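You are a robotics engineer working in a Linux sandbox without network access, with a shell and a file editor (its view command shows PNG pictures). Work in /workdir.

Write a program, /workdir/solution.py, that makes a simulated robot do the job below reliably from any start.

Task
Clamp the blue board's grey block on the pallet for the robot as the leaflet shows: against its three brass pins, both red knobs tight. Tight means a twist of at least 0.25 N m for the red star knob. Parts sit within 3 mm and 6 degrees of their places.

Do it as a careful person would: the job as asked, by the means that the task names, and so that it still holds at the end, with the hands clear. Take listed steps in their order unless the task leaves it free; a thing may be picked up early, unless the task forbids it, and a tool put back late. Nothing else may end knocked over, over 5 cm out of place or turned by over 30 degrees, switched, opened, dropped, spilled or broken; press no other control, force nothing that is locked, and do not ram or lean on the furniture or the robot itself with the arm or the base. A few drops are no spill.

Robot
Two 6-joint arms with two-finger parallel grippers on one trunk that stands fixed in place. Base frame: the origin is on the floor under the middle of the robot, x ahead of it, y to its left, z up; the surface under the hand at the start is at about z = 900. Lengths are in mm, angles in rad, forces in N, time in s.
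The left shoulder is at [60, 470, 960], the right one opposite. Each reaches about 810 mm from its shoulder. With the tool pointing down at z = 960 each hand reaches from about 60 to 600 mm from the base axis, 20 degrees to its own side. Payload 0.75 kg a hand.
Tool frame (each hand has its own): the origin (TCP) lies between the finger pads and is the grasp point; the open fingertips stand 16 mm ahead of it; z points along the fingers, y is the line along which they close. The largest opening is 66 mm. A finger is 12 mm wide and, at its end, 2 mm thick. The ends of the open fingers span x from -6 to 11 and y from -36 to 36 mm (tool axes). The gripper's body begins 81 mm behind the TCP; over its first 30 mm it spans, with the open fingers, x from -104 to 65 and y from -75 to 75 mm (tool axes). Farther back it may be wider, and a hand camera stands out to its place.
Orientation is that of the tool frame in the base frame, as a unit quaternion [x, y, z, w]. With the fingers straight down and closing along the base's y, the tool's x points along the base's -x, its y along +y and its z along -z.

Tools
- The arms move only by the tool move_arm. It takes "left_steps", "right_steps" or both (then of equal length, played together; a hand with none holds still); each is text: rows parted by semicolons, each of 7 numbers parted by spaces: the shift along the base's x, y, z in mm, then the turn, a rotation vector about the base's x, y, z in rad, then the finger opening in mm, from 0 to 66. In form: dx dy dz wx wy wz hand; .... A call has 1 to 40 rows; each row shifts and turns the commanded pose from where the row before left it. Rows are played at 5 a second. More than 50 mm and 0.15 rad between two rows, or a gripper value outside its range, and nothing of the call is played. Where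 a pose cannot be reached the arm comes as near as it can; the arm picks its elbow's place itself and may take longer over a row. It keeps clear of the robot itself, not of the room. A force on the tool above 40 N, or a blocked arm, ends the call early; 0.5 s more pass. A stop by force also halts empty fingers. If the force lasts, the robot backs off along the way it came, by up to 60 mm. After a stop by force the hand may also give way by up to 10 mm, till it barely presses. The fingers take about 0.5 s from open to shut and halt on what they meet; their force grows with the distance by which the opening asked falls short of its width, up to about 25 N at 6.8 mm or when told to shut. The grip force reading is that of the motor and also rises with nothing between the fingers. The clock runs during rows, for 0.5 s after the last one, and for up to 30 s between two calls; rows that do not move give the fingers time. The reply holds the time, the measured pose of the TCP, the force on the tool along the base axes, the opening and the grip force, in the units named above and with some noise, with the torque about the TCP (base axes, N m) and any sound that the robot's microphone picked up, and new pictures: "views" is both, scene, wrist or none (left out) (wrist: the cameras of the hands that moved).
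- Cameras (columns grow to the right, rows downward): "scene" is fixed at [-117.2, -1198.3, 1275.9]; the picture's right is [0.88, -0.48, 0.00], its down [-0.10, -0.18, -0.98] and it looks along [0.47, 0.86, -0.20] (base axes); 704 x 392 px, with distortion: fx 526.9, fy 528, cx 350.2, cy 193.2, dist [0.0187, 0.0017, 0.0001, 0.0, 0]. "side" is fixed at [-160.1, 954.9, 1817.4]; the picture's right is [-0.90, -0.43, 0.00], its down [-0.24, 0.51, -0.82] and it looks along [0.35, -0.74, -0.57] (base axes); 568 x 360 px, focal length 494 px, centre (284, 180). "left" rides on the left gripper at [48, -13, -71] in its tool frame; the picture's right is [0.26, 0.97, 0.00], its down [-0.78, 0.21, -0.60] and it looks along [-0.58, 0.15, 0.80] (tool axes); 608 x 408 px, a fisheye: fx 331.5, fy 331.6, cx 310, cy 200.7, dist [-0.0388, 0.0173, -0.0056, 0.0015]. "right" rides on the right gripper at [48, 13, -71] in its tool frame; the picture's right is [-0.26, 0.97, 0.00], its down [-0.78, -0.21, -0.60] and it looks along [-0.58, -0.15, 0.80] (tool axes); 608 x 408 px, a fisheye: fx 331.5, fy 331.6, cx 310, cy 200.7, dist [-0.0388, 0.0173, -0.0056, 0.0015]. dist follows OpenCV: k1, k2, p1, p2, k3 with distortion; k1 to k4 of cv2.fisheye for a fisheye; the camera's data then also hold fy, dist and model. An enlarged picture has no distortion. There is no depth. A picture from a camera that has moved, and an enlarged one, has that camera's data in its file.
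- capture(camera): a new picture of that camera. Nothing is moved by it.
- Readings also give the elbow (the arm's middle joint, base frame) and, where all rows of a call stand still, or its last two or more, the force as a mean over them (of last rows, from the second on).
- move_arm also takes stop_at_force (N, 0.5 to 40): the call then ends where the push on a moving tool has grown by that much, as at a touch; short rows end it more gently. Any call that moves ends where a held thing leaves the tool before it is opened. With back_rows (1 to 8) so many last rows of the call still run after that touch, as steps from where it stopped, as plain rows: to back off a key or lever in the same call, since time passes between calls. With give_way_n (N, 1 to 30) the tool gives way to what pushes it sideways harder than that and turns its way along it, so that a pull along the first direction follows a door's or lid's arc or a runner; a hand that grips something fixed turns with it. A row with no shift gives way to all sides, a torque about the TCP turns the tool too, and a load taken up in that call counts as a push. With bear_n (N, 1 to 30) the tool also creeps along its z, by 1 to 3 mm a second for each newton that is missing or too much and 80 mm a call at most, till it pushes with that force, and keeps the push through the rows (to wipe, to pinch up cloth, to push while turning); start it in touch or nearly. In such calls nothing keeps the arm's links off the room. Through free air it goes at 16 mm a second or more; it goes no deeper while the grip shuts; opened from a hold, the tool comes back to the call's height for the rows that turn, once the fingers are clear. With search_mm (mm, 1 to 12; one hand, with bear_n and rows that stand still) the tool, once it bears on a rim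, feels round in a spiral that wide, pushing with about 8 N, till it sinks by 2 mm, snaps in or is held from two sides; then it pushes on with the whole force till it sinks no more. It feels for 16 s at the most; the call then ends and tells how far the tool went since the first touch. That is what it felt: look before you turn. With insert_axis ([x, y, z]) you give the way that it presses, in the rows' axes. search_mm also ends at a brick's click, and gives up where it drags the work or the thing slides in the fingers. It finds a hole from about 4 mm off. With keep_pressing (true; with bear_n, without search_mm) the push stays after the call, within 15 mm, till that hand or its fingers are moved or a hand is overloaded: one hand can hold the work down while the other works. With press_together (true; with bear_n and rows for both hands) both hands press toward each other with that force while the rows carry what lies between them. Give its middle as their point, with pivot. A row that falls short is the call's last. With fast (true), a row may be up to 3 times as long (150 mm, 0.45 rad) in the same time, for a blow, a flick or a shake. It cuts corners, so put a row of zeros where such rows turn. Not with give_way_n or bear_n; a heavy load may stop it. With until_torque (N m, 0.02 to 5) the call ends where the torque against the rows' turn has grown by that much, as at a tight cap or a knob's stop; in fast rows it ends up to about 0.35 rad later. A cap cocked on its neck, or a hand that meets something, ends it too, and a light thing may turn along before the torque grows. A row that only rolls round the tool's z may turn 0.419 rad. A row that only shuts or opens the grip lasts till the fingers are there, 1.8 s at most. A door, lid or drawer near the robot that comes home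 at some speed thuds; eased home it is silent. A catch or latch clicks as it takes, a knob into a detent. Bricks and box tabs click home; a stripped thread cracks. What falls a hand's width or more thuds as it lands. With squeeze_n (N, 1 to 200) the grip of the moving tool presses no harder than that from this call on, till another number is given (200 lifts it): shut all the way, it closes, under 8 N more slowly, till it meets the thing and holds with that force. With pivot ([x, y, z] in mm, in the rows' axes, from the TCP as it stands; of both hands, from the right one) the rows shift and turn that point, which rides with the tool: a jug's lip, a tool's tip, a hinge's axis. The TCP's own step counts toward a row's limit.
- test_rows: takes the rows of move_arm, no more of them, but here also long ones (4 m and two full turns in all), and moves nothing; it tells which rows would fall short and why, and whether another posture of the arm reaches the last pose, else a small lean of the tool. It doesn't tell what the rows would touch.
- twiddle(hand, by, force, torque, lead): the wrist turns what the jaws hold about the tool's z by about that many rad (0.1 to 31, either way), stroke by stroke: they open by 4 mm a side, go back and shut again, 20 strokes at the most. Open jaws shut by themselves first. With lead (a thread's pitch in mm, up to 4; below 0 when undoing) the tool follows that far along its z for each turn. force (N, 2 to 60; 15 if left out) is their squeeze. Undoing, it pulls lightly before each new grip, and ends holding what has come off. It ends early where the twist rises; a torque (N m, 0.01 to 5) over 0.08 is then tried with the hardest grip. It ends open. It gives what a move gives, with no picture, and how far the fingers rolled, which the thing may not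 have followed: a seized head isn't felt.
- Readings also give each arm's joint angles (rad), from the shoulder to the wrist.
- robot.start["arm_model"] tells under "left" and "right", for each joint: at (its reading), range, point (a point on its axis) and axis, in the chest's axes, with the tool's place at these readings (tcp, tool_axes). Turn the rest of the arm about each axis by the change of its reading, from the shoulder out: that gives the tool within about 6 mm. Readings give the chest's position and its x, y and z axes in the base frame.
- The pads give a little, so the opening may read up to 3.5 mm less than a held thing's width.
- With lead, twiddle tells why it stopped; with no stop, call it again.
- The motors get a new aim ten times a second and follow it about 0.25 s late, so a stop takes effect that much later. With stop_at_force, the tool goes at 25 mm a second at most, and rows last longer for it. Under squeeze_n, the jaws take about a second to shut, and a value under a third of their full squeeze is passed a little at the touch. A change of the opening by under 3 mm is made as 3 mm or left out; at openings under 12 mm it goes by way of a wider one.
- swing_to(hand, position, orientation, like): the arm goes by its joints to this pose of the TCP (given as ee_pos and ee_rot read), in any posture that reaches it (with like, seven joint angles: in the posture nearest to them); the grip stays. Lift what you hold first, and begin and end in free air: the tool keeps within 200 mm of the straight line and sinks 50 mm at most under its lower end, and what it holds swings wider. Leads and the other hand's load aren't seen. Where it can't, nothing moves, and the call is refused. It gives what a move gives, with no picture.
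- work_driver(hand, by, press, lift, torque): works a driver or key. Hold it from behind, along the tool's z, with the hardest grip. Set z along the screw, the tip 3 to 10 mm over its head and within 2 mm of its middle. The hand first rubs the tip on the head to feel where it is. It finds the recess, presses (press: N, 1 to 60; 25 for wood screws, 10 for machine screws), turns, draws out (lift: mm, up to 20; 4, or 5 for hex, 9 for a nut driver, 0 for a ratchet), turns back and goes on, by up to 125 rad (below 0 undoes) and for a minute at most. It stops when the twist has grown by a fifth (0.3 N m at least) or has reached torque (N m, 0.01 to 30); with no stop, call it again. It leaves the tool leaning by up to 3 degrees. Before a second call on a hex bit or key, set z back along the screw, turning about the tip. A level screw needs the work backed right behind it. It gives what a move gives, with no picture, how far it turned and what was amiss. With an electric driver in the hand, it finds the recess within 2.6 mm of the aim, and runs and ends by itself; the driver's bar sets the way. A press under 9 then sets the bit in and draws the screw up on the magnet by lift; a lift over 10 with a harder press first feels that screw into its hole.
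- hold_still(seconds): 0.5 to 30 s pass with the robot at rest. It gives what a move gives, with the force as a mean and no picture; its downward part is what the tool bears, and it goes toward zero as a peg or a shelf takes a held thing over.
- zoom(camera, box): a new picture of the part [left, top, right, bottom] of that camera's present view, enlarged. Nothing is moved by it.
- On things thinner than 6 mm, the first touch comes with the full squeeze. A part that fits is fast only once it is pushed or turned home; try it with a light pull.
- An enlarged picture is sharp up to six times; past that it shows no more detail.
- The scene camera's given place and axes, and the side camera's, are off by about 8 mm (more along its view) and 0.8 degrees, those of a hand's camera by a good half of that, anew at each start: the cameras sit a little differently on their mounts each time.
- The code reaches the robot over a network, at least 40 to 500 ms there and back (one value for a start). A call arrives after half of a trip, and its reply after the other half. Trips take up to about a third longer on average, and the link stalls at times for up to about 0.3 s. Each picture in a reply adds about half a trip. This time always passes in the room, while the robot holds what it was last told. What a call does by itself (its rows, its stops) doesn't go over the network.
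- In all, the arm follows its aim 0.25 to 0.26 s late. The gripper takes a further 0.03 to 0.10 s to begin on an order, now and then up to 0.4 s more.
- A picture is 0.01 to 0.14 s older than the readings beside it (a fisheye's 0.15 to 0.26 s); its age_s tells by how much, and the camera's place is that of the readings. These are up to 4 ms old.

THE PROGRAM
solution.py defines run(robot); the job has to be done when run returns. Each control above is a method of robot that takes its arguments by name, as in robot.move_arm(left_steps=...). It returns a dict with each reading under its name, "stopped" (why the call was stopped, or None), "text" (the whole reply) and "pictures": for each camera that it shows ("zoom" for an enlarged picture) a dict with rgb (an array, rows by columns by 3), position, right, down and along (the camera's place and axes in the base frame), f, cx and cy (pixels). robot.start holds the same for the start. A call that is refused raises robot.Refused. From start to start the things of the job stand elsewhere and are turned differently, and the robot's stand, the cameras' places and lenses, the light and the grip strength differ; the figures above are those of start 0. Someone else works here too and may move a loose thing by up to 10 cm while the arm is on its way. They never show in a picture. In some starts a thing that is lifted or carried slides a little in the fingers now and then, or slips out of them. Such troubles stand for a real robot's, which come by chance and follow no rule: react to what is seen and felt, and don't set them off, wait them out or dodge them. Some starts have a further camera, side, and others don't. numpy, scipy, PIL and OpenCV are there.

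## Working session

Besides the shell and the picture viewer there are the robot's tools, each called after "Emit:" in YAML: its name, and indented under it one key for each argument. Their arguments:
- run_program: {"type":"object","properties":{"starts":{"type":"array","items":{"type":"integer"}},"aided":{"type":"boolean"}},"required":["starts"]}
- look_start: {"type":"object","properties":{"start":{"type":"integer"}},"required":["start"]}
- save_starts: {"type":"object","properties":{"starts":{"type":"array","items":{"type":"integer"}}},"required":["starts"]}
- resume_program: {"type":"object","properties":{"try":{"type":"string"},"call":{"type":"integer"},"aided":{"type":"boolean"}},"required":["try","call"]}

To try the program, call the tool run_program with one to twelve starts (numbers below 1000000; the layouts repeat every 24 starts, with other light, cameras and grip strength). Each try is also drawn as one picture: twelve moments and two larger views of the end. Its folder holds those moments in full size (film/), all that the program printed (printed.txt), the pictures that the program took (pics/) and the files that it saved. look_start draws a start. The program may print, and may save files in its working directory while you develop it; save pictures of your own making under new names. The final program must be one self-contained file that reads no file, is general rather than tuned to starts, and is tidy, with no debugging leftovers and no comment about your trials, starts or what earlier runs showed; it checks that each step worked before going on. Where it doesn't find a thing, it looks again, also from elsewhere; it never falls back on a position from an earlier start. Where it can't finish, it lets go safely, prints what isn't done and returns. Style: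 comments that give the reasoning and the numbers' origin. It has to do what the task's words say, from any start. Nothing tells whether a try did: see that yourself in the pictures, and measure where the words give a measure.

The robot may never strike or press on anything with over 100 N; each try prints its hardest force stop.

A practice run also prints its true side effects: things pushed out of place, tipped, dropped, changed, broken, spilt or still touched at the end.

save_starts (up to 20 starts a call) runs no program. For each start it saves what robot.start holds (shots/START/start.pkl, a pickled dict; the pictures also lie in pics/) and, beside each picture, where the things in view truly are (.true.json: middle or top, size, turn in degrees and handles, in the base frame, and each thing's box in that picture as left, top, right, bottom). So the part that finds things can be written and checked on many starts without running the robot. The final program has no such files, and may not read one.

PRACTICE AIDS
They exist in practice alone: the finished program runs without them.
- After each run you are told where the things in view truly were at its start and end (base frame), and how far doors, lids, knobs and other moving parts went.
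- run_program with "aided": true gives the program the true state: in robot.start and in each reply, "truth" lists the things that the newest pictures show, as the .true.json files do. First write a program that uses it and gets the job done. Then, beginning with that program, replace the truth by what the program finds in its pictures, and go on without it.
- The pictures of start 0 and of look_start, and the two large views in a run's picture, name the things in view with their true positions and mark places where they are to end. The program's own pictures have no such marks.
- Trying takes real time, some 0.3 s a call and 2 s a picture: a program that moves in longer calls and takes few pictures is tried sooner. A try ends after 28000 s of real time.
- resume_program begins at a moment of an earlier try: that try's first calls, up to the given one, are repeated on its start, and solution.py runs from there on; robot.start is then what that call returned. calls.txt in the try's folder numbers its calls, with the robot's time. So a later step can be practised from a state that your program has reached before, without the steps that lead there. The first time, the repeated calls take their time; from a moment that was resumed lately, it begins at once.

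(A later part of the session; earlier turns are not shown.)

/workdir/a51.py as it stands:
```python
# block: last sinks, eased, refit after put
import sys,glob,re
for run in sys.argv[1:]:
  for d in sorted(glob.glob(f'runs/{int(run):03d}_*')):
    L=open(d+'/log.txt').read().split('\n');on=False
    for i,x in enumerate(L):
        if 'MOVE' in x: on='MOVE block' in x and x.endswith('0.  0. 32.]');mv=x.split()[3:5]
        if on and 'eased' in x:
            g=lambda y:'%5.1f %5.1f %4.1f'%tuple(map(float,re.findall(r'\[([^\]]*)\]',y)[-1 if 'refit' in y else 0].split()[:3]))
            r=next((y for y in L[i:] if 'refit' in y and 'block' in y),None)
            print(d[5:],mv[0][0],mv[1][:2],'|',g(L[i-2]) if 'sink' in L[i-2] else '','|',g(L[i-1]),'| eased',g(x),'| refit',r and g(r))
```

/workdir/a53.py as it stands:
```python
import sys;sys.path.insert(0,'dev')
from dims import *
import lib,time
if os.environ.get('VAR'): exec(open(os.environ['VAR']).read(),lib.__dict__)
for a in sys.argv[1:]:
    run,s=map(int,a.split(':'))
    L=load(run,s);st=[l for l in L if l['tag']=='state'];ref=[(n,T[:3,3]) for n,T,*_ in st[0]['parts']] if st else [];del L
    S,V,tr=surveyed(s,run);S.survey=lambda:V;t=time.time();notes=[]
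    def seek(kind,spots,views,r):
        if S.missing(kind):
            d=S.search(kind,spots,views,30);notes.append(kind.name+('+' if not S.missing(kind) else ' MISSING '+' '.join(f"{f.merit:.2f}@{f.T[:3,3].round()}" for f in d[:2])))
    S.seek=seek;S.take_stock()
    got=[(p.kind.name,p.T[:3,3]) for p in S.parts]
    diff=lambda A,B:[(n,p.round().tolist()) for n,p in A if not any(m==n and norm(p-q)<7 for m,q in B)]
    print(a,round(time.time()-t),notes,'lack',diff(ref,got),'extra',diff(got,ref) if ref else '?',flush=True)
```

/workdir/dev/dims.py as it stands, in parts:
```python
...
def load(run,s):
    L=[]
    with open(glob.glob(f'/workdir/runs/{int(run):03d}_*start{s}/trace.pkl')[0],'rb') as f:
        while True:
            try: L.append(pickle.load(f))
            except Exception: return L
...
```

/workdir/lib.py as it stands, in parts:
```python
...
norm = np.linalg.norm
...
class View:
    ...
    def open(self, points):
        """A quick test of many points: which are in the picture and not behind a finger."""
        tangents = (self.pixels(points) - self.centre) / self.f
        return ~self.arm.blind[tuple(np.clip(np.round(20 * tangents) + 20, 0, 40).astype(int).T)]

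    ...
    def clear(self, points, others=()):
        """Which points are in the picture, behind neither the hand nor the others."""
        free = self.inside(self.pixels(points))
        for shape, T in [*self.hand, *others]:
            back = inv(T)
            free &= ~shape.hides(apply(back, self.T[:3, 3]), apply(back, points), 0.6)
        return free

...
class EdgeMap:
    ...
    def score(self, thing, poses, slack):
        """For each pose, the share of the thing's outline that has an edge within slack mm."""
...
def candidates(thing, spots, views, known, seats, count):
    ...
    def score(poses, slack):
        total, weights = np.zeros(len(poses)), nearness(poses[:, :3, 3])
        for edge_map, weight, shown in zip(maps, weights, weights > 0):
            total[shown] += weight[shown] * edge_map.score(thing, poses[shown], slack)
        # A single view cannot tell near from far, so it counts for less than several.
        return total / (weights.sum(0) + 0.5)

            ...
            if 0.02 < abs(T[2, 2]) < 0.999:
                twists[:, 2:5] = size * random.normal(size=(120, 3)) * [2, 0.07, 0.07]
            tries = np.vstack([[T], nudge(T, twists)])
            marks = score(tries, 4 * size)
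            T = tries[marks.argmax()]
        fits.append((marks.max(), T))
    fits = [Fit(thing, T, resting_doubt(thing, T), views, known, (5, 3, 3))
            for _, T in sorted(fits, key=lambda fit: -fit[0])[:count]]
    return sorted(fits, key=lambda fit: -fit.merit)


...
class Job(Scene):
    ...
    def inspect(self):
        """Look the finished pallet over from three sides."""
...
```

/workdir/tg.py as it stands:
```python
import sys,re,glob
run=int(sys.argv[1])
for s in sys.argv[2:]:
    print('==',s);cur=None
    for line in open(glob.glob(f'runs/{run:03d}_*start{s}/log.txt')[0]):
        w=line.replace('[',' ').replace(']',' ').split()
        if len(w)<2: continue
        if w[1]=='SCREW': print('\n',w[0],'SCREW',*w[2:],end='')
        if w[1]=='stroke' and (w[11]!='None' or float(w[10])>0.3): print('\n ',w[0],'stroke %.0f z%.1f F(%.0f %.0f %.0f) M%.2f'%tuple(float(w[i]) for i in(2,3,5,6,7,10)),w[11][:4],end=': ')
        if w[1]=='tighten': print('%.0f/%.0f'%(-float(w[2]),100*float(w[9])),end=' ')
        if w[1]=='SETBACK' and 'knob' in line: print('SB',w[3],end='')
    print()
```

```bash
cd /workdir; python3 tg.py 26 47 48 49 50 51 53 54 56 57 58; python3 a51.py 26; cat runs/026_*/log.txt | grep ODD | grep -v "allow a turn about the tool's z of\": \[[-0-9., ]*\]}$" | cut -c1-250 | head -20; cat runs/026_*/printed.txt | sort | uniq -c
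```

```text
== 47

 897.6 SCREW left 45.00 380.00 265.00
  1225.3 stroke -17 z97.8 F(-0 3 -3) M-0.29 stop: 1/28 4/44 6/42 9/45 11/45 13/64 16/55 
 1302.1 SCREW right 52.50 455.00 350.00
  1650.0 stroke -88 z98.1 F(-7 -8 4) M0.35 None: 
  1662.1 stroke -9 z97.5 F(-1 0 -3) M-0.44 stop: 1/43 3/47 6/51 8/56 10/73 13/59 
== 48

 788.2 SCREW left 45.00 390.00 240.00
  1033.1 stroke -131 z98.9 F(3 -1 5) M-0.28 stop: 1/54 3/46 5/52 7/51 
 1121.3 SCREW right 52.50 470.00 340.00
  1409.7 stroke -21 z97.9 F(-1 1 -0) M-0.36 stop: 1/31 4/35 6/44 9/48 11/51 13/54 16/54 18/47 
== 49

 782.2 SCREW left 0.00 485.00 165.00
  966.0 stroke -267 z99.1 F(3 -2 6) M-0.21 stop: -0/13 0/36 3/44 5/51 7/59 9/61 11/65 
 1035.0 SCREW left 37.50 375.00 250.00
  1314.2 stroke -38 z97.7 F(2 1 0) M-0.38 stop: 1/37 3/36 6/45 8/47 10/49 12/54 15/59 17/67 19/51 
== 50

 803.1 SCREW left 7.50 425.00 240.00
  1030.8 stroke -86 z98.0 F(-2 1 1) M-0.18 stop: -0/14 1/39 3/39 5/48 8/56 10/63 12/66 
 1142.2 SCREW left 37.50 380.00 265.00
  1407.3 stroke -20 z98.8 F(-1 3 -1) M-0.37 stop: 1/29 3/41 6/45 8/55 10/55 13/54 
== 51

 836.8 SCREW left 0.00 485.00 165.00
  1025.1 stroke -269 z99.2 F(-3 2 0) M-0.17 stop: 0/14 1/42 3/49 5/53 7/63 9/60 
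 1100.4 SCREW left 37.50 375.00 255.00
  1379.2 stroke -42 z98.0 F(1 0 -1) M-0.30 stop: 1/30 3/35 5/19 8/46 10/32 13/44 15/52 17/57 19/49 
== 53

 743.1 SCREW left 0.00 485.00 165.00
  926.6 stroke -268 z99.1 F(2 -2 5) M-0.25 stop: -0/13 1/47 3/56 5/53 7/68 9/66 
 1014.2 SCREW left 37.50 370.00 255.00
  1293.3 stroke -45 z98.1 F(1 -1 3) M-0.37 stop: 1/23 4/46 6/55 8/66 10/63 
== 54

 520.8 SCREW left 0.00 510.00 190.00
  703.0 stroke -264 z99.4 F(2 0 0) M-0.23 stop: -0/13 1/38 3/45 5/54 7/56 9/62 12/65 
 792.5 SCREW left 0.00 490.00 170.00
  979.7 stroke -259 z99.0 F(-1 1 0) M-0.25 stop: -0/14 1/40 3/46 5/57 7/56 
== 56

 888.4 SCREW left 0.00 495.00 175.00
  1093.1 stroke -249 z98.8 F(-2 2 -1) M-0.12 stop: 0/24 1/40 3/54 5/64 7/63 
 1222.5 SCREW left 0.00 480.00 160.00
  1428.0 stroke -248 z98.8 F(-3 3 -0) M-0.13 stop: -0/25 1/41 4/47 6/50 8/58 10/63 12/72 
== 57

 878.9 SCREW left 52.50 370.00 275.00
  1273.8 stroke -87 z98.0 F(-7 2 -1) M0.43 None: 
  1287.1 stroke -2 z97.8 F(0 3 -1) M-0.35 stop: 1/37 4/41 6/55 9/50 
 1356.2 SCREW right 52.50 440.00 360.00
  1831.4 stroke -19 z97.6 F(-1 0 0) M-0.45 stop: 2/57 4/41 7/59 9/60 11/58 
== 58

 1963.5 SCREW left 0.00 505.00 185.00
  2148.8 stroke -250 z98.9 F(4 -1 4) M-0.19 stop: 0/15 0/48 2/60 4/63 6/74 
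 2247.4 SCREW left 30.00 410.00 250.00
  2479.6 stroke -129 z98.3 F(3 1 7) M-0.38 stop: 1/42 3/49 5/59 7/59 9/58 
1223.0 ODD {"left joints allow a turn about the tool's z of": [4.189, -1.92], 'stopped in row 4 (left hand)': 'the torque grew by the amount asked; the commanded pose is now the measured one'}
1660.4 ODD {"right joints allow a turn about the tool's z of": [4.014, -1.92], 'stopped in row 3 (right hand)': 'the torque grew by the amount asked; the commanded pose is now the measured one'}
1026.7 ODD {"left joints allow a turn about the tool's z of": [1.745, -4.189], 'stopped in row 25 (left hand)': 'the torque grew by the amount asked; the commanded pose is now the measured one'}
1406.9 ODD {"right joints allow a turn about the tool's z of": [4.189, -1.745], 'stopped in row 5 (right hand)': 'the torque grew by the amount asked; the commanded pose is now the measured one'}
 962.7 ODD {"left joints allow a turn about the tool's z of": [0.873, -5.061], 'stopped in row 9 (left hand)': 'the torque grew by the amount asked; the commanded pose is now the measured one'}
1310.4 ODD {"left joints allow a turn about the tool's z of": [3.665, -2.443], 'stopped in row 8 (left hand)': 'the torque grew by the amount asked; the commanded pose is now the measured one'}
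1025.4 ODD {"left joints allow a turn about the tool's z of": [2.967, -2.967], 'stopped in row 17 (left hand)': 'the torque grew by the amount asked; the commanded pose is now the measured one'}
1404.6 ODD {"left joints allow a turn about the tool's z of": [4.014, -2.094], 'stopped in row 5 (left hand)': 'the torque grew by the amount asked; the commanded pose is now the measured one'}
1022.0 ODD {"left joints allow a turn about the tool's z of": [0.698, -5.236], 'stopped in row 9 (left hand)': 'the torque grew by the amount asked; the commanded pose is now the measured one'}
1375.8 ODD {"left joints allow a turn about the tool's z of": [3.491, -2.443], 'stopped in row 9 (left hand)': 'the torque grew by the amount asked; the commanded pose is now the measured one'}
 923.4 ODD {"left joints allow a turn about the tool's z of": [0.698, -5.236], 'stopped in row 9 (left hand)': 'the torque grew by the amount asked; the commanded pose is now the measured one'}
1290.4 ODD {"left joints allow a turn about the tool's z of": [2.618, -3.491], 'stopped in row 10 (left hand)': 'the torque grew by the amount asked; the commanded pose is now the measured one'}
 700.1 ODD {"left joints allow a turn about the tool's z of": [0.873, -5.061], 'stopped in row 8 (left hand)': 'the torque grew by the amount asked; the commanded pose is now the measured one'}
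 976.8 ODD {"left joints allow a turn about the tool's z of": [0.873, -5.061], 'stopped in row 8 (left hand)': 'the torque grew by the amount asked; the commanded pose is now the measured one'}
1090.7 ODD {"left joints allow a turn about the tool's z of": [1.222, -4.887], 'stopped in row 6 (left hand)': 'the torque grew by the amount asked; the commanded pose is now the measured one'}
1425.7 ODD {"left joints allow a turn about the tool's z of": [1.222, -4.887], 'stopped in row 6 (left hand)': 'the torque grew by the amount asked; the commanded pose is now the measured one'}
1285.8 ODD {"left joints allow a turn about the tool's z of": [4.363, -1.745], 'stopped in row 3 (left hand)': 'the torque grew by the amount asked; the commanded pose is now the measured one'}
1829.4 ODD {"right joints allow a turn about the tool's z of": [3.142, -2.967], 'stopped in row 5 (right hand)': 'the torque grew by the amount asked; the commanded pose is now the measured one'}
2146.8 ODD {"left joints allow a turn about the tool's z of": [1.047, -4.887], 'stopped in row 6 (left hand)': 'the torque grew by the amount asked; the commanded pose is now the measured one'}
2473.5 ODD {"left joints allow a turn about the tool's z of": [1.745, -4.189], 'stopped in row 25 (left hand)': 'the torque grew by the amount asked; the commanded pose is now the measured one'}
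      1 Setback: a block is not where it was.
      7 Setback: a pillar is nowhere to be seen.
     10 The block is clamped.Traceback (most recent call last):
  File "/workdir/a51.py", line 11, in <module>
    print(d[5:],mv[0][0],mv[1][:2],'|',g(L[i-2]) if 'sink' in L[i-2] else '','|',g(L[i-1]),'| eased',g(x),'| refit',r and g(r))
                                                                                 ~^^^^^^^^
  File "/workdir/a51.py", line 9, in <lambda>
    g=lambda y:'%5.1f %5.1f %4.1f'%tuple(map(float,re.findall(r'\[([^\]]*)\]',y)[-1 if 'refit' in y else 0].split()[:3]))
                                   ~~~~~^^^^^^^^^^^^^^^^^^^^^^^^^^^^^^^^^^^^^^^^^^^^^^^^^^^^^^^^^^^^^^^^^^^^^^^^^^^^^^^^^
ValueError: could not convert string to float: '1.222,'
```

```bash
cd /workdir; grep ODD runs/026_*/log.txt | grep -v "allow a turn about the tool's z of\": \[[-0-9., ]*\]}$" | grep -v "torque grew" | cut -c1-300 | head -20; cat a51.py; sed -i "s/L=open(\(.*\))\.read()\.splitlines()/L=[l for l in open(\1).read().splitlines() if 'ODD' not in l]/" a51.py; cat o1.txt o2.txt
```

```text
# block: last sinks, eased, refit after put
import sys,glob,re
for run in sys.argv[1:]:
  for d in sorted(glob.glob(f'runs/{int(run):03d}_*')):
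    L=open(d+'/log.txt').read().split('\n');on=False
    for i,x in enumerate(L):
        if 'MOVE' in x: on='MOVE block' in x and x.endswith('0.  0. 32.]');mv=x.split()[3:5]
        if on and 'eased' in x:
            g=lambda y:'%5.1f %5.1f %4.1f'%tuple(map(float,re.findall(r'\[([^\]]*)\]',y)[-1 if 'refit' in y else 0].split()[:3]))
            r=next((y for y in L[i:] if 'refit' in y and 'block' in y),None)
            print(d[5:],mv[0][0],mv[1][:2],'|',g(L[i-2]) if 'sink' in L[i-2] else '','|',g(L[i-1]),'| eased',g(x),'| refit',r and g(r))
16:0 25 [] lack [] extra []
16:1 23 [] lack [] extra []
16:2 24 [] lack [] extra []
16:3 36 ['pillar MISSING 0.23@[ 93. 201. -15.]'] lack [('pillar', [68.0, -251.0, -14.0])] extra []
16:5 27 [] lack [] extra []
16:6 34 [] lack [] extra []
16:7 27 [] lack [] extra []
16:9 85 ['knob MISSING 0.35@[   0. -369.   19.] 0.34@[   0. -369.   18.]', 'strap+'] lack [('knob', [0.0, -369.0, 19.0])] extra []
23:10 35 ['pin MISSING 0.38@[-59.  -7.   9.] 0.37@[-58. -15.   8.]'] lack [('pin', [-207.0, -209.0, -17.0])] extra []
23:11 23 [] lack [] extra []
23:24 23 [] lack [] extra []
23:27 32 ['pillar MISSING 0.25@[  69. -250.   -7.] 0.25@[  96. -281.  -12.]'] lack [('pillar', [68.0, -251.0, -13.0])] extra []
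23:29 26 [] lack [] extra []
23:33 20 [] lack [] extra []
23:4 24 [] lack [] extra []
23:8 30 [] lack [] extra []
24:12 26 [] lack [] extra []
24:13 34 [] lack [] extra []
24:14 22 [] lack [] extra []
24:17 25 [] lack [] extra []
25:18 26 [] lack [] extra []
25:19 25 [] lack [] extra []
25:20 25 [] lack [] extra []
25:21 27 [] lack [] extra []
25:22 28 [] lack [] extra []
25:23 29 [] lack [] extra []
25:36 25 [] lack [] extra []
25:39 25 [] lack [] extra []
26:47 23 [] lack [] extra []
26:48 23 [] lack [] extra []
26:49 25 [] lack [] extra []
26:50 23 [] lack [] extra []
26:51 20 [] lack [] extra []
26:53 23 [] lack [] extra []
26:54 24 [] lack [] extra []
26:55 24 [] lack [] extra ?
26:56 25 [] lack [] extra []
26:57 22 [] lack [] extra []
26:58 43 ['pin MISSING 0.36@[-206. -209.  -17.] 0.28@[-61.  20.  10.]'] lack [('pin', [-207.0, -210.0, -17.0])] extra []
```

```bash
cd /workdir; export OMP_NUM_THREADS=1 OPENBLAS_NUM_THREADS=1; sed -i "s/L=open(d+'\/log.txt').read().split('\\\\n')/L=[l for l in open(d+'\/log.txt').read().split('\\\\n') if 'ODD' not in l]/" a51.py; python3 a51.py 26
cat > v1.py <<'E'
import inspect
_s=inspect.getsource(candidates).replace("    return sorted(fits, key=lambda fit: -fit.merit)","    for f in fits:\n        if f.merit>0.27: ALL.append((thing.name,f.T[:3,3],f.merit,score(f.T[None],1.2)[0],f.seen))\n    return sorted(fits, key=lambda fit: -fit.merit)")
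ALL=[]
exec(_s)
E
cat >> a53.py <<'E'
    if hasattr(lib,'ALL'):
        pickle.dump((lib.ALL,ref),open(f'/tmp/all_{run}_{s}.pkl','wb'));lib.ALL.clear()
E
sleep 45; (VAR=v1.py python3 a53.py 16:3 16:9 23:10 23:27 23:4 23:8 24:12 24:13 24:14 24:15 24:16 > o1.txt 2>&1 &  VAR=v1.py python3 a53.py 25:18 25:19 25:20 25:21 25:22 26:47 26:48 26:49 26:50 26:51 26:53 26:54 26:56 26:57 26:58 > o2.txt 2>&1; wait)
cat > a54.py <<'E'
import pickle,glob,numpy as np
T={};F=[]
for f in sorted(glob.glob('/tmp/all_*.pkl')):
    A,ref=pickle.load(open(f,'rb'))
    for n,p in ref:
        c=[a for a in A if a[0]==n and np.linalg.norm(a[1]-p)<4]
        if c: b=max(c,key=lambda a:a[2]);T.setdefault(n,[]).append((round(b[3],2),round(b[2],2)))
    F+=[(round(a[2],2),round(a[3],2),a[4],a[0],a[1].round().tolist(),f[9:-4]) for a in A if not any(a[0]==n and np.linalg.norm(a[1]-p)<45 for n,p in ref)]
for n in T: print(n,[(float(a),float(b)) for a,b in sorted(T[n])[:6]])
for x in sorted(F)[::-1][:25]: print(*x)
E
python3 a54.py
```

```text
knob [(0.29, 0.39), (0.32, 0.35), (0.39, 0.57), (0.42, 0.44), (0.44, 0.41), (0.45, 0.4)]
strap [(0.35, 0.49), (0.37, 0.4), (0.38, 0.51), (0.39, 0.43), (0.48, 0.5), (0.48, 0.52)]
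block [(0.35, 0.55), (0.46, 0.57), (0.51, 0.54), (0.52, 0.74), (0.55, 0.63), (0.55, 0.77)]
handle [(0.09, 0.47), (0.37, 0.54), (0.39, 0.51), (0.4, 0.46), (0.41, 0.52), (0.42, 0.64)]
tin [(0.19, 0.51), (0.25, 0.48), (0.25, 0.52), (0.27, 0.59), (0.28, 0.58), (0.3, 0.59)]
pin [(0.18, 0.45), (0.25, 0.4), (0.3, 0.71), (0.33, 0.36), (0.34, 0.5), (0.34, 0.6)]
pillar [(0.25, 0.49), (0.25, 0.6), (0.27, 0.49), (0.28, 0.47), (0.28, 0.53), (0.28, 0.55)]
0.39 0.38 140 strap [-104.0, -461.0, 51.0] 26_57
0.38 0.25 306 pin [-59.0, -7.0, 9.0] 23_10
0.37 0.33 267 tin [138.0, -437.0, -0.0] 26_53
0.37 0.25 750 handle [79.0, -376.0, -11.0] 25_22
0.37 0.22 318 pin [-58.0, -15.0, 8.0] 23_10
0.36 0.28 674 handle [78.0, -372.0, -11.0] 24_12
0.33 0.3 1162 pillar [110.0, -198.0, -12.0] 24_12
0.33 0.26 833 handle [79.0, -372.0, -10.0] 26_54
0.32 0.37 129 tin [106.0, 161.0, 21.0] 25_20
0.32 0.23 599 handle [79.0, -372.0, -10.0] 25_20
0.31 0.35 510 knob [63.0, -327.0, 3.0] 23_8
0.31 0.18 422 handle [-61.0, -31.0, 6.0] 26_58
0.31 0.14 118 tin [158.0, 205.0, 20.0] 26_57
0.3 0.28 325 pin [-60.0, 4.0, 6.0] 23_10
0.3 0.27 699 handle [70.0, -274.0, -11.0] 26_57
0.29 0.33 920 handle [73.0, -276.0, -13.0] 26_49
0.29 0.3 530 knob [61.0, -320.0, 4.0] 23_8
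0.28 0.33 495 knob [62.0, -342.0, 7.0] 23_8
0.28 0.28 913 strap [-135.0, -146.0, -13.0] 16_9
0.28 0.25 228 tin [118.0, 135.0, 18.0] 25_18
0.28 0.19 312 pin [-61.0, 20.0, 10.0] 26_58
0.28 0.17 375 pin [-59.0, -32.0, 8.0] 23_10
0.27 0.29 216 pillar [-150.0, -332.0, 33.0] 26_57
0.27 0.22 117 tin [130.0, 204.0, 20.0] 26_57Traceback (most recent call last):
  File "/workdir/a51.py", line 11, in <module>
    print(d[5:],mv[0][0],mv[1][:2],'|',g(L[i-2]) if 'sink' in L[i-2] else '','|',g(L[i-1]),'| eased',g(x),'| refit',r and g(r))
                                                                                 ~^^^^^^^^
  File "/workdir/a51.py", line 9, in <lambda>
    g=lambda y:'%5.1f %5.1f %4.1f'%tuple(map(float,re.findall(r'\[([^\]]*)\]',y)[-1 if 'refit' in y else 0].split()[:3]))
                                                   ~~~~~~~~~~~~~~~~~~~~~~~~~~~~~^^^^^^^^^^^^^^^^^^^^^^^^^^^
IndexError: list index out of range
```

```bash
cd /workdir; export OMP_NUM_THREADS=1 OPENBLAS_NUM_THREADS=1; cat src/10_geometry.py | head -50; cat src/60_plan.py; cat dev/trace.py
```

```text
"""Clamp the board's grey block on the pallet, in the leaflet's order: three brass pins, the block
against them, two heel pillars, two straps, and two red knobs screwed tight.

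The arms' readings are off by millimetres and degrees, while the holes leave about 1 mm of play. So
the hand cameras lay models of the pallet and the board on the edges in their pictures, and a filter
learns from that where the hands truly are. The parts are found in the same way, however they lie.
For each part a planner picks the arm and the grip, with a rest on the way where one grip will not
do. Every step is checked by sight or feel; what has slipped or been moved is found and fetched anew.
"""
from collections import namedtuple
from contextlib import suppress
from copy import copy
from functools import cached_property, lru_cache, partial
from itertools import permutations

import cv2
import numpy as np
from scipy.spatial.transform import Rotation

# ---------------------------------------------------------------- geometry
# Lengths are in mm, angles in rad, poses are 4 x 4 matrices (or stacks of them).

DEG = np.pi / 180
EX, EY, EZ = np.eye(3)
norm = np.linalg.norm


class Setback(Exception):
    """A step did not work; the caller looks again and retries."""


class Blocked(Setback):
    """A hand did not get to where it was sent."""


def unit(v):
    return v / (norm(v, axis=-1, keepdims=True) + 1e-12)


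def pose(R=np.eye(3), p=(0, 0, 0)):
    R, p = np.asarray(R, float), np.asarray(p, float)
    T = np.zeros(np.broadcast_shapes(R.shape[:-2], p.shape[:-1]) + (4, 4))
    T[..., :3, :3], T[..., :3, 3], T[..., 3, 3] = R, p, 1
    return T


def shift(x=0, y=0, z=0):
    return pose(p=np.stack(np.broadcast_arrays(x, y, z), -1))


# ---------------------------------------------------------------- choosing grips

# A place to put a part. entry: how far it sinks there after the first touch.
# goal: which of its kind's goals that is, or None for a rest on the way.
Place = namedtuple("Place", "T entry goal cost", defaults=[0])
# grip: the tool's pose in the part's frame. cost: of the whole way that this move begins.
Move = namedtuple("Move", "cost part arm grip width opening place")
MOVE_COST = 3.0  # one more pick and place is as bad as leaning the hand by 55 degrees at both ends
FIRST_TURN = 45 * DEG  # a knob is turned this far onto its thread before it is let go


def rate_poses(arm, kind, tools, widths, terrain, lift, margin):
    """The cost of each tool pose (inf if it is impossible) and the opening that fits there.

    Plans are made with a margin, so that they still hold when the grip comes out a little off.
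    """
    costs, openings, strain = np.full(len(tools), np.inf), np.zeros(len(tools)), np.zeros(len(tools))
    lean, roll = np.arccos(np.clip(-tools[:, 2, 2], -1, 1)), np.abs(tools[:, 2, 1])
    # The hand comes straight down, so its fingers have to close about level.
    level = np.flatnonzero((lean < (84 - 6 * margin) * DEG) & (roll < 0.55))
    q = arm.solve(tools[level])
    bends = np.array([q[:, 2], arm.solve(shift(z=lift) @ tools[level])[:, 2], q[:, 4] + 0.3])
    # With a nearly straight elbow or wrist the arm moves jerkily; far out it is too weak for the block.
    strain[level] = (12 * (np.maximum(0.8 - bends, 0) ** 2).sum(0)
                     + 24 * np.maximum(arm.moment(q, kind.weight) - 11.4, 0) ** 2)
    for width in np.unique(widths):
        picks = level[(arm.slack(q) > 0.06 * margin) & (widths[level] == width)]
        # The fingers open by 6 mm a side, or by 3 where something stands near.
        for spare, cost in ((12, 0), (6, 0.8)):
            opening = min(width + spare, 66)
            points = hand_points(width, opening)
            tight, near, wide = terrain.headroom(tools[picks], points, 1 + margin, 5, 10) < 1.5 * margin - 1
            cost = np.where(tight, np.inf, cost + 1.5 * near + 0.4 * wide)
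            better = cost < costs[picks]
            costs[picks[better]], openings[picks[better]] = cost[better], opening
            picks = picks[near]
    return costs + (lean / (45 * DEG)) ** 2 + 6 * roll + strain, openings


def rate_place(arm, kind, place, grips, widths, terrain, margin):
    """The cost and the opening for each grip of a part at a place."""
    turns = np.linspace(0, -FIRST_TURN, 3 if kind is KNOB and place.goal is not None else 1)
    tools = (place.T @ turn(EZ, turns))[:, None] @ grips
    lift = place.entry + 8
    rated = np.array([rate_poses(arm, kind, each, widths, terrain, lift, margin) for each in tools])
    # The wrist's roll ends at half a turn either way; its angle jumps where a turn would cross that end.
    jumps = np.ptp([arm.solve(each)[:, 5] for each in tools], axis=0) > 2
    return np.where(jumps, np.inf, rated[:, 0].max(0) + place.cost), rated[:, 1].min(0)


class Station:
    """A place of a part, with the cheapest twin of each grip for each arm."""

    def __init__(self, arms, kind, place, terrain, margin):
        grips = (kind.twins[:, None] @ kind.grips).reshape(-1, 4, 4)
        widths = np.tile(kind.widths, len(kind.twins))
        rated = np.array([rate_place(arm, kind, place, grips, widths, terrain, margin) for arm in arms])
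        costs, self.openings = rated.swapaxes(0, 1).reshape(2, len(arms), len(kind.twins), -1)
        self.place, self.costs, self.twins = place, costs.min(1), costs.argmin(1)


def rests(scene, kind, terrain):
    """Free places to put a part down for a new grip or for the other arm."""
    places = [Place(T, kind.entry, None) for T in scene.holes(kind) if terrain.height(T[:3, 3], 12) < 1]
    board = scene.calibration.board()
    # On the board, or on the bench before the pallet, no nearer its edge than the board lies.
    front = apply(board, SLAB.corners)[:, 0].min()
    x, y, yaw = np.random.default_rng(0).uniform(-1, 1, (3, 600))
    for side in kind.sides:
        height = -apply(side, kind.corners)[:, 2].min()
        for T, half in ((board, (70, 125)), (shift(front + 45, 0, BENCH), (5, 125))):
            poses = T @ shift(x * half[0], y * half[1], height) @ turn(EZ, np.pi * yaw) @ side
            under = apply(poses, kind.points)
            flat = (terrain.height(under) > T[2, 3] - 1) & (terrain.height(under, 10) < T[2, 3] + 1)
            # What can roll is laid so that it would roll along the bench, not off it.
            safe = flat.all(1) & ((np.abs(poses[:, 1, 2]) < 0.7) | (kind is BLOCK))
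            places += [Place(spot, 0, None, 1.5 * (side is TOPPLED)) for spot in poses[safe][:25]]
    return places


def plan(scene, part, wishes, margin=1, variety=0):
    """For each list of places, the first move on the part's cheapest way to one; its cost may be inf.

    variety scatters the grips' costs, so that a way that has failed is not tried for ever.
    """
    kind, terrain = part.kind, scene.terrain(part)
    grip_costs = kind.grip_costs + variety * scene.random.random((2, len(kind.grips)))
    station = partial(Station, scene.arms, kind, terrain=terrain, margin=margin)
    start = station(Place(part.T, kind.entry * kind.round, None))
    ends = [[*map(station, wish)] for wish in wishes]
    stations = sum(ends, [start])

    def cheapest(ends):
        """The first move on the shortest path over the stations; a leg keeps one arm and one grip."""
        costs = np.array([stop.costs for stop in stations])
        legs = np.array([(own + costs + grip_costs).min((1, 2)) for own in costs]) + MOVE_COST
        to_go = np.array([0 if stop in ends else np.inf for stop in stations])
        for _ in range(3):
            to_go = np.minimum(to_go, (legs + to_go).min(1))
        end = stations[np.argmin(legs[0] + to_go)]
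        arm, grip = np.unravel_index(np.argmin(start.costs + end.costs + grip_costs), start.costs.shape)
        twin = start.twins[arm, grip]
        return Move((legs[0] + to_go).min(), part, scene.arms[arm], kind.twins[twin] @ kind.grips[grip],
                    kind.widths[grip], start.openings[arm, twin, grip], end.place)

    # Rests are rated only where a way over one of them could be the cheaper.
    moves, spare = [*map(cheapest, ends)], rests(scene, kind, terrain)
    for cost in sorted({place.cost for place in spare}):
        if any(move.cost > 2 * (MOVE_COST + cost) + start.costs.min() + min(end.costs.min() for end in own)
               for move, own in zip(moves, ends)):
            stations += [station(place) for place in spare if place.cost == cost]
            moves = [*map(cheapest, ends)]
    say("plan", kind.name, part.T[:3, 3].round(), len(stations), *[f"{m.cost:.1f}{m.arm.name[0]}>{m.place.T[:3, 3].round()}" for m in moves])  #DBG
    return moves


def landing(arm, places, terrain):
    """For the load as it sits in the hand: the best of the places, its pose there and the opening."""
    part, offers = arm.load, []
    grips = part.kind.twins @ inv(part.held)
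    widths = np.full(len(grips), part.width)
    for place in places:
        costs, openings = rate_place(arm, part.kind, place, grips, widths, terrain, 0)
        # Of poses that are about as good, the one that the wrist is nearest to.
        costs += 0.1 * np.abs(arm.solve(place.T @ grips) - arm.posture).max(1)
        offers += zip(costs, [place] * len(costs), place.T @ part.kind.twins, openings)
    cost, *best = min(offers, key=lambda offer: offer[0], default=[np.inf])
    return best if np.isfinite(cost) else None


def widest_swing(scene, knob):
    """The arm and the grip that turn a knob farthest at a stroke, and the yaws it runs between."""
    terrain, yaws, offers = scene.terrain(knob), np.arange(72) * 5 * DEG, []
    for arm in scene.arms:
        for grip in KNOB.grips[(KNOB.grip_costs == 0) & (KNOB.grips[:, 2, 2] < -0.2)]:
            tools = KNOB.goals[knob.goal] @ turn(EZ, yaws) @ grip
            free = ((arm.slack(arm.solve(shift(z=KNOB.entry) @ tools)) > 0.12)
                    & (terrain.headroom(tools, hand_points(62), 8)[0] > 4))
            ends = np.flatnonzero(~np.tile(free, 2))
            run = np.diff(ends).argmax()
            low, high = (ends[run] + 1) * 5 * DEG, (ends[run + 1] - 1) * 5 * DEG
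            # A leaning hand swings the whole arm about, so it has to earn that.
            offers.append((high - low - 0.8 * np.arccos(-grip[2, 2]), arm, grip, high, low))
    return max(offers, key=lambda offer: offer[0])[1:]
import pickle, time, os
TRACE = {'on': False, 'n': 0, 'now': 0}
def say(*a):
    with np.printoptions(precision=2, suppress=True, linewidth=200):
        t = '%6.1f ' % TRACE['now'] + ' '.join('%.2f' % x if isinstance(x, (float, np.floating)) else str(x) for x in a)
    if TRACE['on']:
        open('log.txt', 'a').write(t + '\n')
    elif TRACE.get('echo'):
        print(t)
def keep(tag, **d):
    if TRACE['on']:
        with open('trace.pkl', 'ab') as f:
            pickle.dump(dict(tag=tag, t=TRACE['now'], **d), f)
```

```bash
cd /workdir; cat src/40_arm.py
```

```text
# ---------------------------------------------------------------- the arms

SHOULDER = np.eye(6)[1]


class Arm:
    """One arm: its kinematics, its moves and its camera."""

    STICK = 0.012  # half the shoulder's dead band: about 7 mm at the hand
    LAG = np.array([0, -8, -10, 0, -3, 0]) / 1000  # aim less reading, on average, with an empty hand
    STRAY, SAG = 20, 22  # how far aside and how far below its way a travelling hand may get
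    STIFFNESS = 1000 * np.array([80, 230, 240, 11, 56, 10])  # N mm per rad: a push against the lag

    def __init__(self, robot, name, calibration):
        self.robot, self.name, self.calibration = robot, name, calibration
        self.side = 1 if name == "left" else -1
        start = robot.start
        model = start["arm_model"][name]
        shoulder, elbow, wrist = np.array(model["point"])[[1, 3, 5]]
        self.upper, self.fore = norm(elbow - shoulder), norm(wrist - elbow)
        self.hand_length = norm(np.array(model["tcp"]) - wrist)
        self.chest = shift(*start["chest position"])
        self.shoulder = apply(self.chest, shoulder)
        # Angles here are those of the straight lines from joint to joint, though the upper arm is
        # cranked. Of the seven joints that the robot lists, the third is fixed.
        crank = np.arctan2(60, 300)
        self.range = np.delete(model["range"], 2, 0) + [0.04, -0.04]
        self.range[1:3] += [[crank], [-crank]]
        # Plans keep to narrower limits: the upper arm stays off the robot's back, a straight
        # elbow or wrist is singular, and the forearm is kept from rolling over.
        self.limits = self.range + [0.06, -0.06]
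        self.limits[1:5, 0], self.limits[3, 1] = (-0.6, 0.45, -1.9, 0.18), 1.9
        self.lens = start["pictures"][name]
        self.note(start)
        axes = np.array([self.lens[k] for k in ("right", "down", "along")]).T
        self.mount = inv(self.read) @ pose(rot(rotvec(axes)), self.lens["position"])
        self.aim, self.opening, self.lead = self.posture, 66, 0.0
        self.rests = 0  # over how many rests in free air the aim has been averaged
        self.load = None  # the part in the hand
        # Which directions (tangents, in steps of 0.05) are off the picture or behind a finger.
        tangents = np.moveaxis(np.mgrid[-20:21, -20:21], 0, -1).reshape(-1, 2) / 20
        far = apply(self.mount, 300 * np.c_[tangents, np.ones(len(tangents))])
        self.blind = (hand_shape(66, True).hides(self.mount[:3, 3], far, 4)
                      | (np.abs(tangents) > [0.67, 0.57]).any(1)).reshape(41, 41)

    def note(self, reply):
        def value(key):
            return np.array(reply[f"{self.name}_{key}"], float)

        TRACE["now"] = reply["t"]  #DBG
        self.read = pose(Rotation.from_quat(value("ee_rot")).as_matrix(), value("ee_pos"))
        self.force, self.torque = value("force"), value("ft_torque")
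        self.width = float(np.clip(value("gripper_width"), 0, 66))
        self.stopped = reply["stopped"]
        self.reply = reply  #DBG

    def forward(self, q):
        """The tool pose as it is read, for joint angles (or a stack of them)."""
        q = np.moveaxis(q, -1, 0)
        return (shift(*self.shoulder) @ turn(EZ, q[0]) @ turn(EY, q[1]) @ shift(z=self.upper)
                @ turn(EY, q[2]) @ shift(z=self.fore) @ turn(EZ, q[3]) @ turn(EY, q[4])
                @ turn(EZ, q[5]) @ shift(z=self.hand_length))

    def joints(self, T, least_bend=0.43):
        """Elbow-up joint angles for read poses.

        Out of reach, the elbow stays bent: a straight one may snap through, and no move brings it back.
        """
        wrist = T[..., :3, 3] - self.hand_length * T[..., :3, 2] - self.shoulder
        bend = np.arccos(np.clip(((wrist ** 2).sum(-1) - self.upper ** 2 - self.fore ** 2)
                                 / (2 * self.upper * self.fore), -1, np.cos(least_bend)))
        lean = (np.arctan2(norm(wrist[..., :2], axis=-1), wrist[..., 2])
                - np.arctan2(self.fore * np.sin(bend), self.upper + self.fore * np.cos(bend)))
        W = turn(EY, -lean - bend) @ turn(EZ, -yaw_of(wrist)) @ T
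        return np.stack([yaw_of(wrist), lean, bend, np.arctan2(W[..., 1, 2], W[..., 0, 2]),
                         np.arccos(np.clip(W[..., 2, 2], -1, 1)),
                         np.arctan2(W[..., 2, 1], -W[..., 2, 0])], -1)

    def slack(self, q):
        """How far the joints are from their limits."""
        return np.minimum(q - self.limits[:, 0], self.limits[:, 1] - q).min(-1)

    def tool_at(self, q, state=None):
        """Where the tool truly is, in the pallet's frame, when the joints read q."""
        base, offsets, _ = self.calibration.errors(self, state)
        return base @ self.forward(q + offsets)

    def solve(self, T):
        """The joint readings at which the tool truly is at T."""
        base, offsets, _ = self.calibration.errors(self)
        return self.joints(inv(base) @ T) - offsets

    @property
    def posture(self):
        """The joint angles, from the pose reading, which has more digits than their own."""
        return self.joints(self.read, 0.1)

    @property
    def tool(self):
        return self.tool_at(self.posture)

    @property
    def push(self):
        """The upward force on the tool. Friction shows mostly along the arm; that share is left out."""
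        line = apply(self.read, -self.hand_length * EZ) - self.shoulder
        return self.force[2] - line[2] * (self.force[:2] @ line[:2]) / (line[:2] @ line[:2])

    @property
    def lag(self):
        """How far the joints hang behind their aims, friction's share aside."""
        lag = self.aim - self.posture
        lag[1] = max(lag[1] - self.lead, -0.08)  # beyond that, its motor has no more to give
        return lag

    def moment(self, q, weight):
        """Gravity's moment at the shoulder in N m. Its motor lifts up to 12 and holds over 13."""
        elbow = self.upper * np.sin(q[..., 1])
        wrist = elbow + self.fore * np.sin(q[..., 1] + q[..., 2])
        tool = norm(self.forward(q)[..., :2, 3] - self.shoulder[:2], axis=-1)
        return (8 * elbow + 9.6 * wrist + (4.2 + weight) * tool) / 1000

    def rates(self, frame):
        """For each joint, the twist that it gives to a frame that rides with the hand."""
        here, moved = self.tool @ frame, self.tool_at(self.posture + 1e-4 * np.eye(6)) @ frame
        return np.array([gap(here, T) for T in moved]) / 1e-4

    def camera(self, q, state=None):
        return self.tool_at(q, state) @ self.calibration.errors(self, state)[2]

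    def raised(self, q, height):
        """Postures that much higher: straight up while the arm reaches, then by the shoulder."""
        T = self.forward(q)
        wrist = T[..., :3, 3] - self.hand_length * T[..., :3, 2] - self.shoulder
        out = norm(wrist[..., :2], axis=-1)
        ceiling = np.sqrt(np.maximum((0.972 * (self.upper + self.fore)) ** 2 - out ** 2, 0))
        straight = np.clip(ceiling - wrist[..., 2], 0, height)
        q = self.joints(shift(z=straight) @ T)
        q[..., 1] -= (height - straight) / out
        return q

    def carried(self):
        return [(self.load.kind, self.tool @ self.load.held)] if self.load else []

    def outline(self, opening):
        """Points on the hand, as it is and at that opening, and on its load, in the tool frame."""
        points = hand_points(round(self.width), max(round(self.width), opening))
        if self.load:
            points = np.vstack([points, apply(self.load.held, self.load.kind.points)])
        return points

    def drive(self, aims, rest=0, **options):
        """Aim the joints at these angles, one set a row, then rest some rows; tell whether all were played."""
        poses, steps = self.forward(np.vstack([self.aim, *aims])), []
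        for twist in map(gap, poses, poses[1:]):
            parts = int(max(norm(twist[:3]) / 49, norm(twist[3:]) / 0.149)) + 1  # a row's limits
            steps += [twist / parts] * parts
        rows = [" ".join(f"{value:.5f}" for value in (*step, self.opening))
                for step in [*steps, *np.zeros((rest, 6))]]
        for first in range(0, len(rows), 40):
            text = ";".join(rows[first:first + 40])
            self.note(self.robot.move_arm(**{f"{self.name}_steps": text}, **options))
            if self.stopped or norm(gap(self.read, poses[-1])[:3]) > 50 and first + 40 >= len(rows):
                self.stopped = self.stopped or "it fell short"
                say("STOPPED", self.name, self.stopped, self.reply["text"][:400] * (len(self.stopped) < 20))  #DBG
                break
        # After a stop, the robot aims at where it is.
        self.aim, self.rests = (self.posture, 0) if self.stopped else ([self.aim, *aims][-1], self.rests)
        keep("play", arm=self.name, path=aims, aim=self.aim, steps=steps, q=self.posture, force=self.force, torque=self.torque, width=self.width, load=self.load and self.load.kind.name, text=self.reply["text"] if "ound" in self.reply["text"] else "")  #DBG
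        return not self.stopped

    def play(self, postures=(), rest=0, **options):
        """Go through postures, one a row, with the lag that the joints have now.

        Friction holds the shoulder until its aim is STICK ahead, so its aim leads by that much.
        """
        path, leads = np.unwrap([self.posture, *postures], axis=0), [self.lead]
        for change in np.diff(path[:, 1]):
            moves = abs(change) > 1e-9
            leads.append(moves * np.clip(leads[-1] + 8 * change, -self.STICK, self.STICK))
        aims = np.clip(path + self.lag + np.outer(leads, SHOULDER), *self.range.T)
        played = self.drive(aims[1:], rest, **options)
        self.lead = played * np.clip(leads[-1] + (path[-1] - self.posture)[1], -self.STICK, self.STICK)
        return played

    def bear(self, frame, force, lag):
        """Put a force on what a riding frame touches; lag is that of the joints in free air.

        The arm is 15 times stiffer lengthwise than crosswise, so a plain step into
        the work would also shove it sideways, and the pallet slides at about 10 N.
        """
        strain = self.rates(frame)[:, :3] @ force / self.STIFFNESS
        self.drive(np.linspace(self.aim, self.posture + lag + strain, 4)[1:], rest=1)
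        self.lead = 0.0

    def follow(self, postures, pace=30, rest=0, **options):
        """Pass through postures at up to pace mm (or 0.004 rad for each mm) a row."""
        postures = np.unwrap([self.posture, *postures], axis=0)
        poses = self.forward(postures)
        legs = np.array([*map(gap, poses, poses[1:])])
        legs = np.maximum(norm(legs[:, :3], axis=1), 250 * norm(legs[:, 3:], axis=1))
        way = np.r_[0, np.cumsum(legs + 1e-6)]
        # The first and the last row are half as long as the rest, to start and end gently.
        rows = np.ones(int(way[-1] / pace) + 2)
        rows[[0, -1]] = 0.5
        marks = np.cumsum(rows) * way[-1] / rows.sum()
        return self.play(np.array([np.interp(marks, way, q) for q in postures.T]).T, rest, **options)

    def sweep(self, start, end, n=33):
        """Postures that take the wrist along a straight line while its joints turn evenly."""
        path = np.linspace(start, end, n)
        wrists = (self.forward(path[[0, -1]]) @ shift(z=-self.hand_length))[:, :3, 3]
        path[:, :3] = self.joints(pose(p=np.linspace(*wrists, n) + self.hand_length * EZ))[:, :3]
        return path

    def settle(self):
        """The robot does not tell its aim, but in free air its joints lag by LAG on average."""
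        if not self.load:
            excess = self.lag - self.LAG
            self.rests = 1 if np.abs(excess).max() > 0.08 else min(self.rests + 1, 8)
            self.aim = self.aim - excess / self.rests

    def travel(self, goal, opening, terrain):
        """Go up, over what stands in the way, and as far down to a posture as is safe at speed."""
        path, points = self.sweep(self.posture, goal), self.outline(opening)
        heights = np.zeros(len(path))
        for _ in range(30):
            tools = self.tool_at(self.raised(path, heights))
            lack = self.SAG - terrain.headroom(tools, points, self.STRAY)[0]
            if lack.max() < 1:
                break
            heights += np.clip(lack, 0, 15)
        else:
            raise Setback("no clear way for the hand")
        # No dips between two obstacles.
        level = self.forward(path)[:, 2, 3]
        crest = np.where(heights > 0, level + heights, 0)
        crest = np.minimum(np.maximum.accumulate(crest), np.maximum.accumulate(crest[::-1])[::-1])
        route = self.raised(path, np.maximum(heights, crest - level))
        self.rise(heights[0], 12)
        self.opening = opening
        self.settle()
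        self.insist(self.follow(route, 22 if self.load else 32, rest=2))
        self.settle()

    def insist(self, played):
        if not played:
            raise Blocked(f"the {self.name} arm was stopped: {self.stopped}")

    def jog(self, frame, twists, tilt=2 * DEG):
        """Move a frame that rides with the hand by small twists, each counted from where it is now.

        The sticky shoulder sits out what the other joints can do at the price of that much tilt.
        """
        q, twists = self.posture, np.atleast_2d(twists)
        here, J = self.tool @ frame, self.rates(frame)
        J[1], weights = 0, np.array([1, 1, 1, 25, 25, 25])
        changes = (twists * weights) @ np.linalg.pinv(J * weights)
        if norm((changes @ J - twists)[-1, 3:]) > tilt:
            changes = self.solve(nudge(here, twists) @ inv(frame)) - q
        self.insist(self.play(q + changes))

    def sink(self, T, frame, drop, gain=0.65, tilt=1.2 * DEG):
        """Lower a frame that rides with the hand toward T, steering it to the line above T.

        The gain is under 1, since a joint that comes unstuck overshoots. Returns the twist from T.
        """
        now, q = self.tool @ frame, self.solve(T @ inv(frame))
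        height = now[2, 3] - T[2, 3]
        here, there = (self.tool_at(self.raised(q, h)) @ frame for h in (height, height - drop))
        self.jog(frame, gain * gap(now, here) + gap(here, there), tilt)
        error = gap(T, self.tool @ frame)
        say("      sink", float(drop), error * [1, 1, 1, 57, 57, 57], self.push, self.force, self.lead * 1000)  #DBG
        return error

    def reach(self, T, frame=np.eye(4), sideways=1.0, vertical=2.0):
        """Bring a frame to T by the readings: over it first, then down."""
        error, free, lag = gap(T, self.tool @ frame), self.push, self.lag
        for _ in range(16):
            aside = norm(error[:2])
            if aside < sideways and abs(error[2]) < vertical and norm(error[3:]) < 2 * DEG:
                return
            wait = error[2] > 0 and aside > 2 + 0.06 * error[2]
            error = self.sink(T, frame, 0 if wait else np.clip(0.65 * error[2], -20, 22), tilt=0.6 * DEG)
            if self.push > free + 10:  # more than friction can change by
                self.bear(frame, np.zeros(3), lag)
                break
        if norm(error[:3]) > 2 * vertical:
            raise Blocked(f"the {self.name} hand met something on its way down")

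    def fingers(self, opening):
        self.opening = opening
        self.play(rest=2)

    def rise(self, height, short=4):
        """Go straight up. A new load or a push takes up part of the way, so the readings decide."""
        start = self.posture
        for _ in range(4):
            done = self.read[2, 3] - self.forward(start)[2, 3]
            if done < height - short and self.push > -20:  # the block and friction pull with about 8 N
                steps = np.linspace(done, height, 7)[1:]
                self.insist(self.follow(self.raised(np.tile(start, (6, 1)), steps), 12, rest=1))
        return done

    def picture(self, centre=(0, 0), half=0.75):
        """An enlarged picture of a square of the view, given in tangents off the lens's axis."""
        corners = np.add(centre, half * np.array([[-1, -1], [1, -1], [-1, 1], [1, 1]]))
        if self.lens.get("model") == "fisheye":
            off = norm(corners, axis=1, keepdims=True) + 1e-9
            corners = corners * np.arctan(off) / off
        u, v = (self.lens["f"] * corners + [self.lens["cx"], self.lens["cy"]]).T
        rows, columns = self.lens["rgb"].shape[:2]
        left, top = np.clip([u[::2].max(), v[:2].max()], 0, [columns - 60, rows - 60])
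        right, bottom = np.clip([u[1::2].min(), v[2:].min()], [left + 60, top + 60], [columns, rows])
        window = [int(round(edge)) for edge in (left, top, right, bottom)]
        return self.robot.zoom(camera=self.name, box=window)["pictures"]["zoom"]


class Calibration:
    """A Kalman filter for where the board stands and for what the arms' readings get wrong.

    The state: the board's x, y and yaw; then for each arm its base (a twist), six
    joint offsets and the camera's seat on the hand (a twist).
    """

    def __init__(self):
        self.reset()

    def reset(self):
        self.state = np.zeros(39)
        # The task gives some mm and up to 6 degrees for the hand, 5 mm and half a degree
        # for its camera. Where the robot stands is unknown but common to both arms.
        arm = [6, 6, 6, 0.005, 0.005, 0.005, 0.015, 0.015, 0.015, 0.05, 0.05, 0.07,
               5, 5, 5, 0.008, 0.008, 0.008]
        self.cov = np.diag(np.square([40, 40, 0.25] + arm + arm))
        for i, sigma in ((3, 300), (4, 300), (5, 15), (8, 0.3)):
            self.cov[np.ix_([i, i + 18], [i, i + 18])] += sigma ** 2
        self.state[[5, 23]] = BENCH - 900

    @staticmethod
    def span(arm):
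        return np.arange(18) + (3 if arm.side > 0 else 21)

    def errors(self, arm, state=None):
        """An arm's base frame in the pallet's, its joint offsets, and its camera in the tool frame."""
        x = (self.state if state is None else state)[self.span(arm)]
        return nudge(arm.chest, x[:6]) @ inv(arm.chest), x[6:12], nudge(arm.mount, x[12:])

    def board(self, state=None):
        x = self.state if state is None else state
        return shift(x[0], x[1], BOARD_TOP) @ turn(EZ, x[2])

    def centred_on(self, T, arms):
        """The state if T were the origin."""
        state, board = self.state.copy(), inv(T) @ self.board()
        state[:3] = *board[:2, 3], yaw_of(board[:, 0])
        for arm in arms:
            state[self.span(arm)[:6]] = gap(arm.chest, inv(T) @ self.errors(arm)[0] @ arm.chest)
        return state

    def unsettle(self, fixture, arms, size):
        """The pallet and the board lie loose: allow for one having slid by about size mm."""
        for twist in size * np.diag([1, 1, 0, 0, 0, 0.007])[[0, 1, 5]]:
            change = (self.centred_on(nudge(np.eye(4), twist), arms) - self.state
                      if fixture is PALLET else np.r_[twist[[0, 1, 5]], np.zeros(36)])
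            self.cov = self.cov + np.outer(change, change)

    def loosen(self, arm, sigma):
        """Play and sag shift the joints a little with each change of posture or load."""
        joints = self.span(arm)[6:12]
        self.cov[joints, joints] += (sigma * np.array([1, 1, 1, 2, 2, 2])) ** 2

    def expect(self, relation):
        """For a pose that depends on the state: its value, Jacobian and covariance."""
        T = relation(self.state)
        J = np.array([gap(T, relation(self.state + d)) for d in 1e-4 * np.eye(39)]).T / 1e-4
        return T, J, J @ self.cov @ J.T

    def learn(self, relation, T, prior, posterior):
        """Take in that a fit found that pose to be T, narrowing its covariance as given."""
        _, J, _ = self.expect(relation)
        gain = self.cov @ J.T @ np.linalg.inv(prior)
        step = np.zeros(39)
        for _ in range(4):
            step = gain @ (gap(relation(self.state + step), T) + J @ step)
        self.state = self.state + step
        self.cov = self.cov - gain @ (prior - posterior) @ gain.T
        # A large correction is itself in doubt.
        self.cov = (self.cov + self.cov.T) / 2 + np.diag((0.15 * step) ** 2)
```

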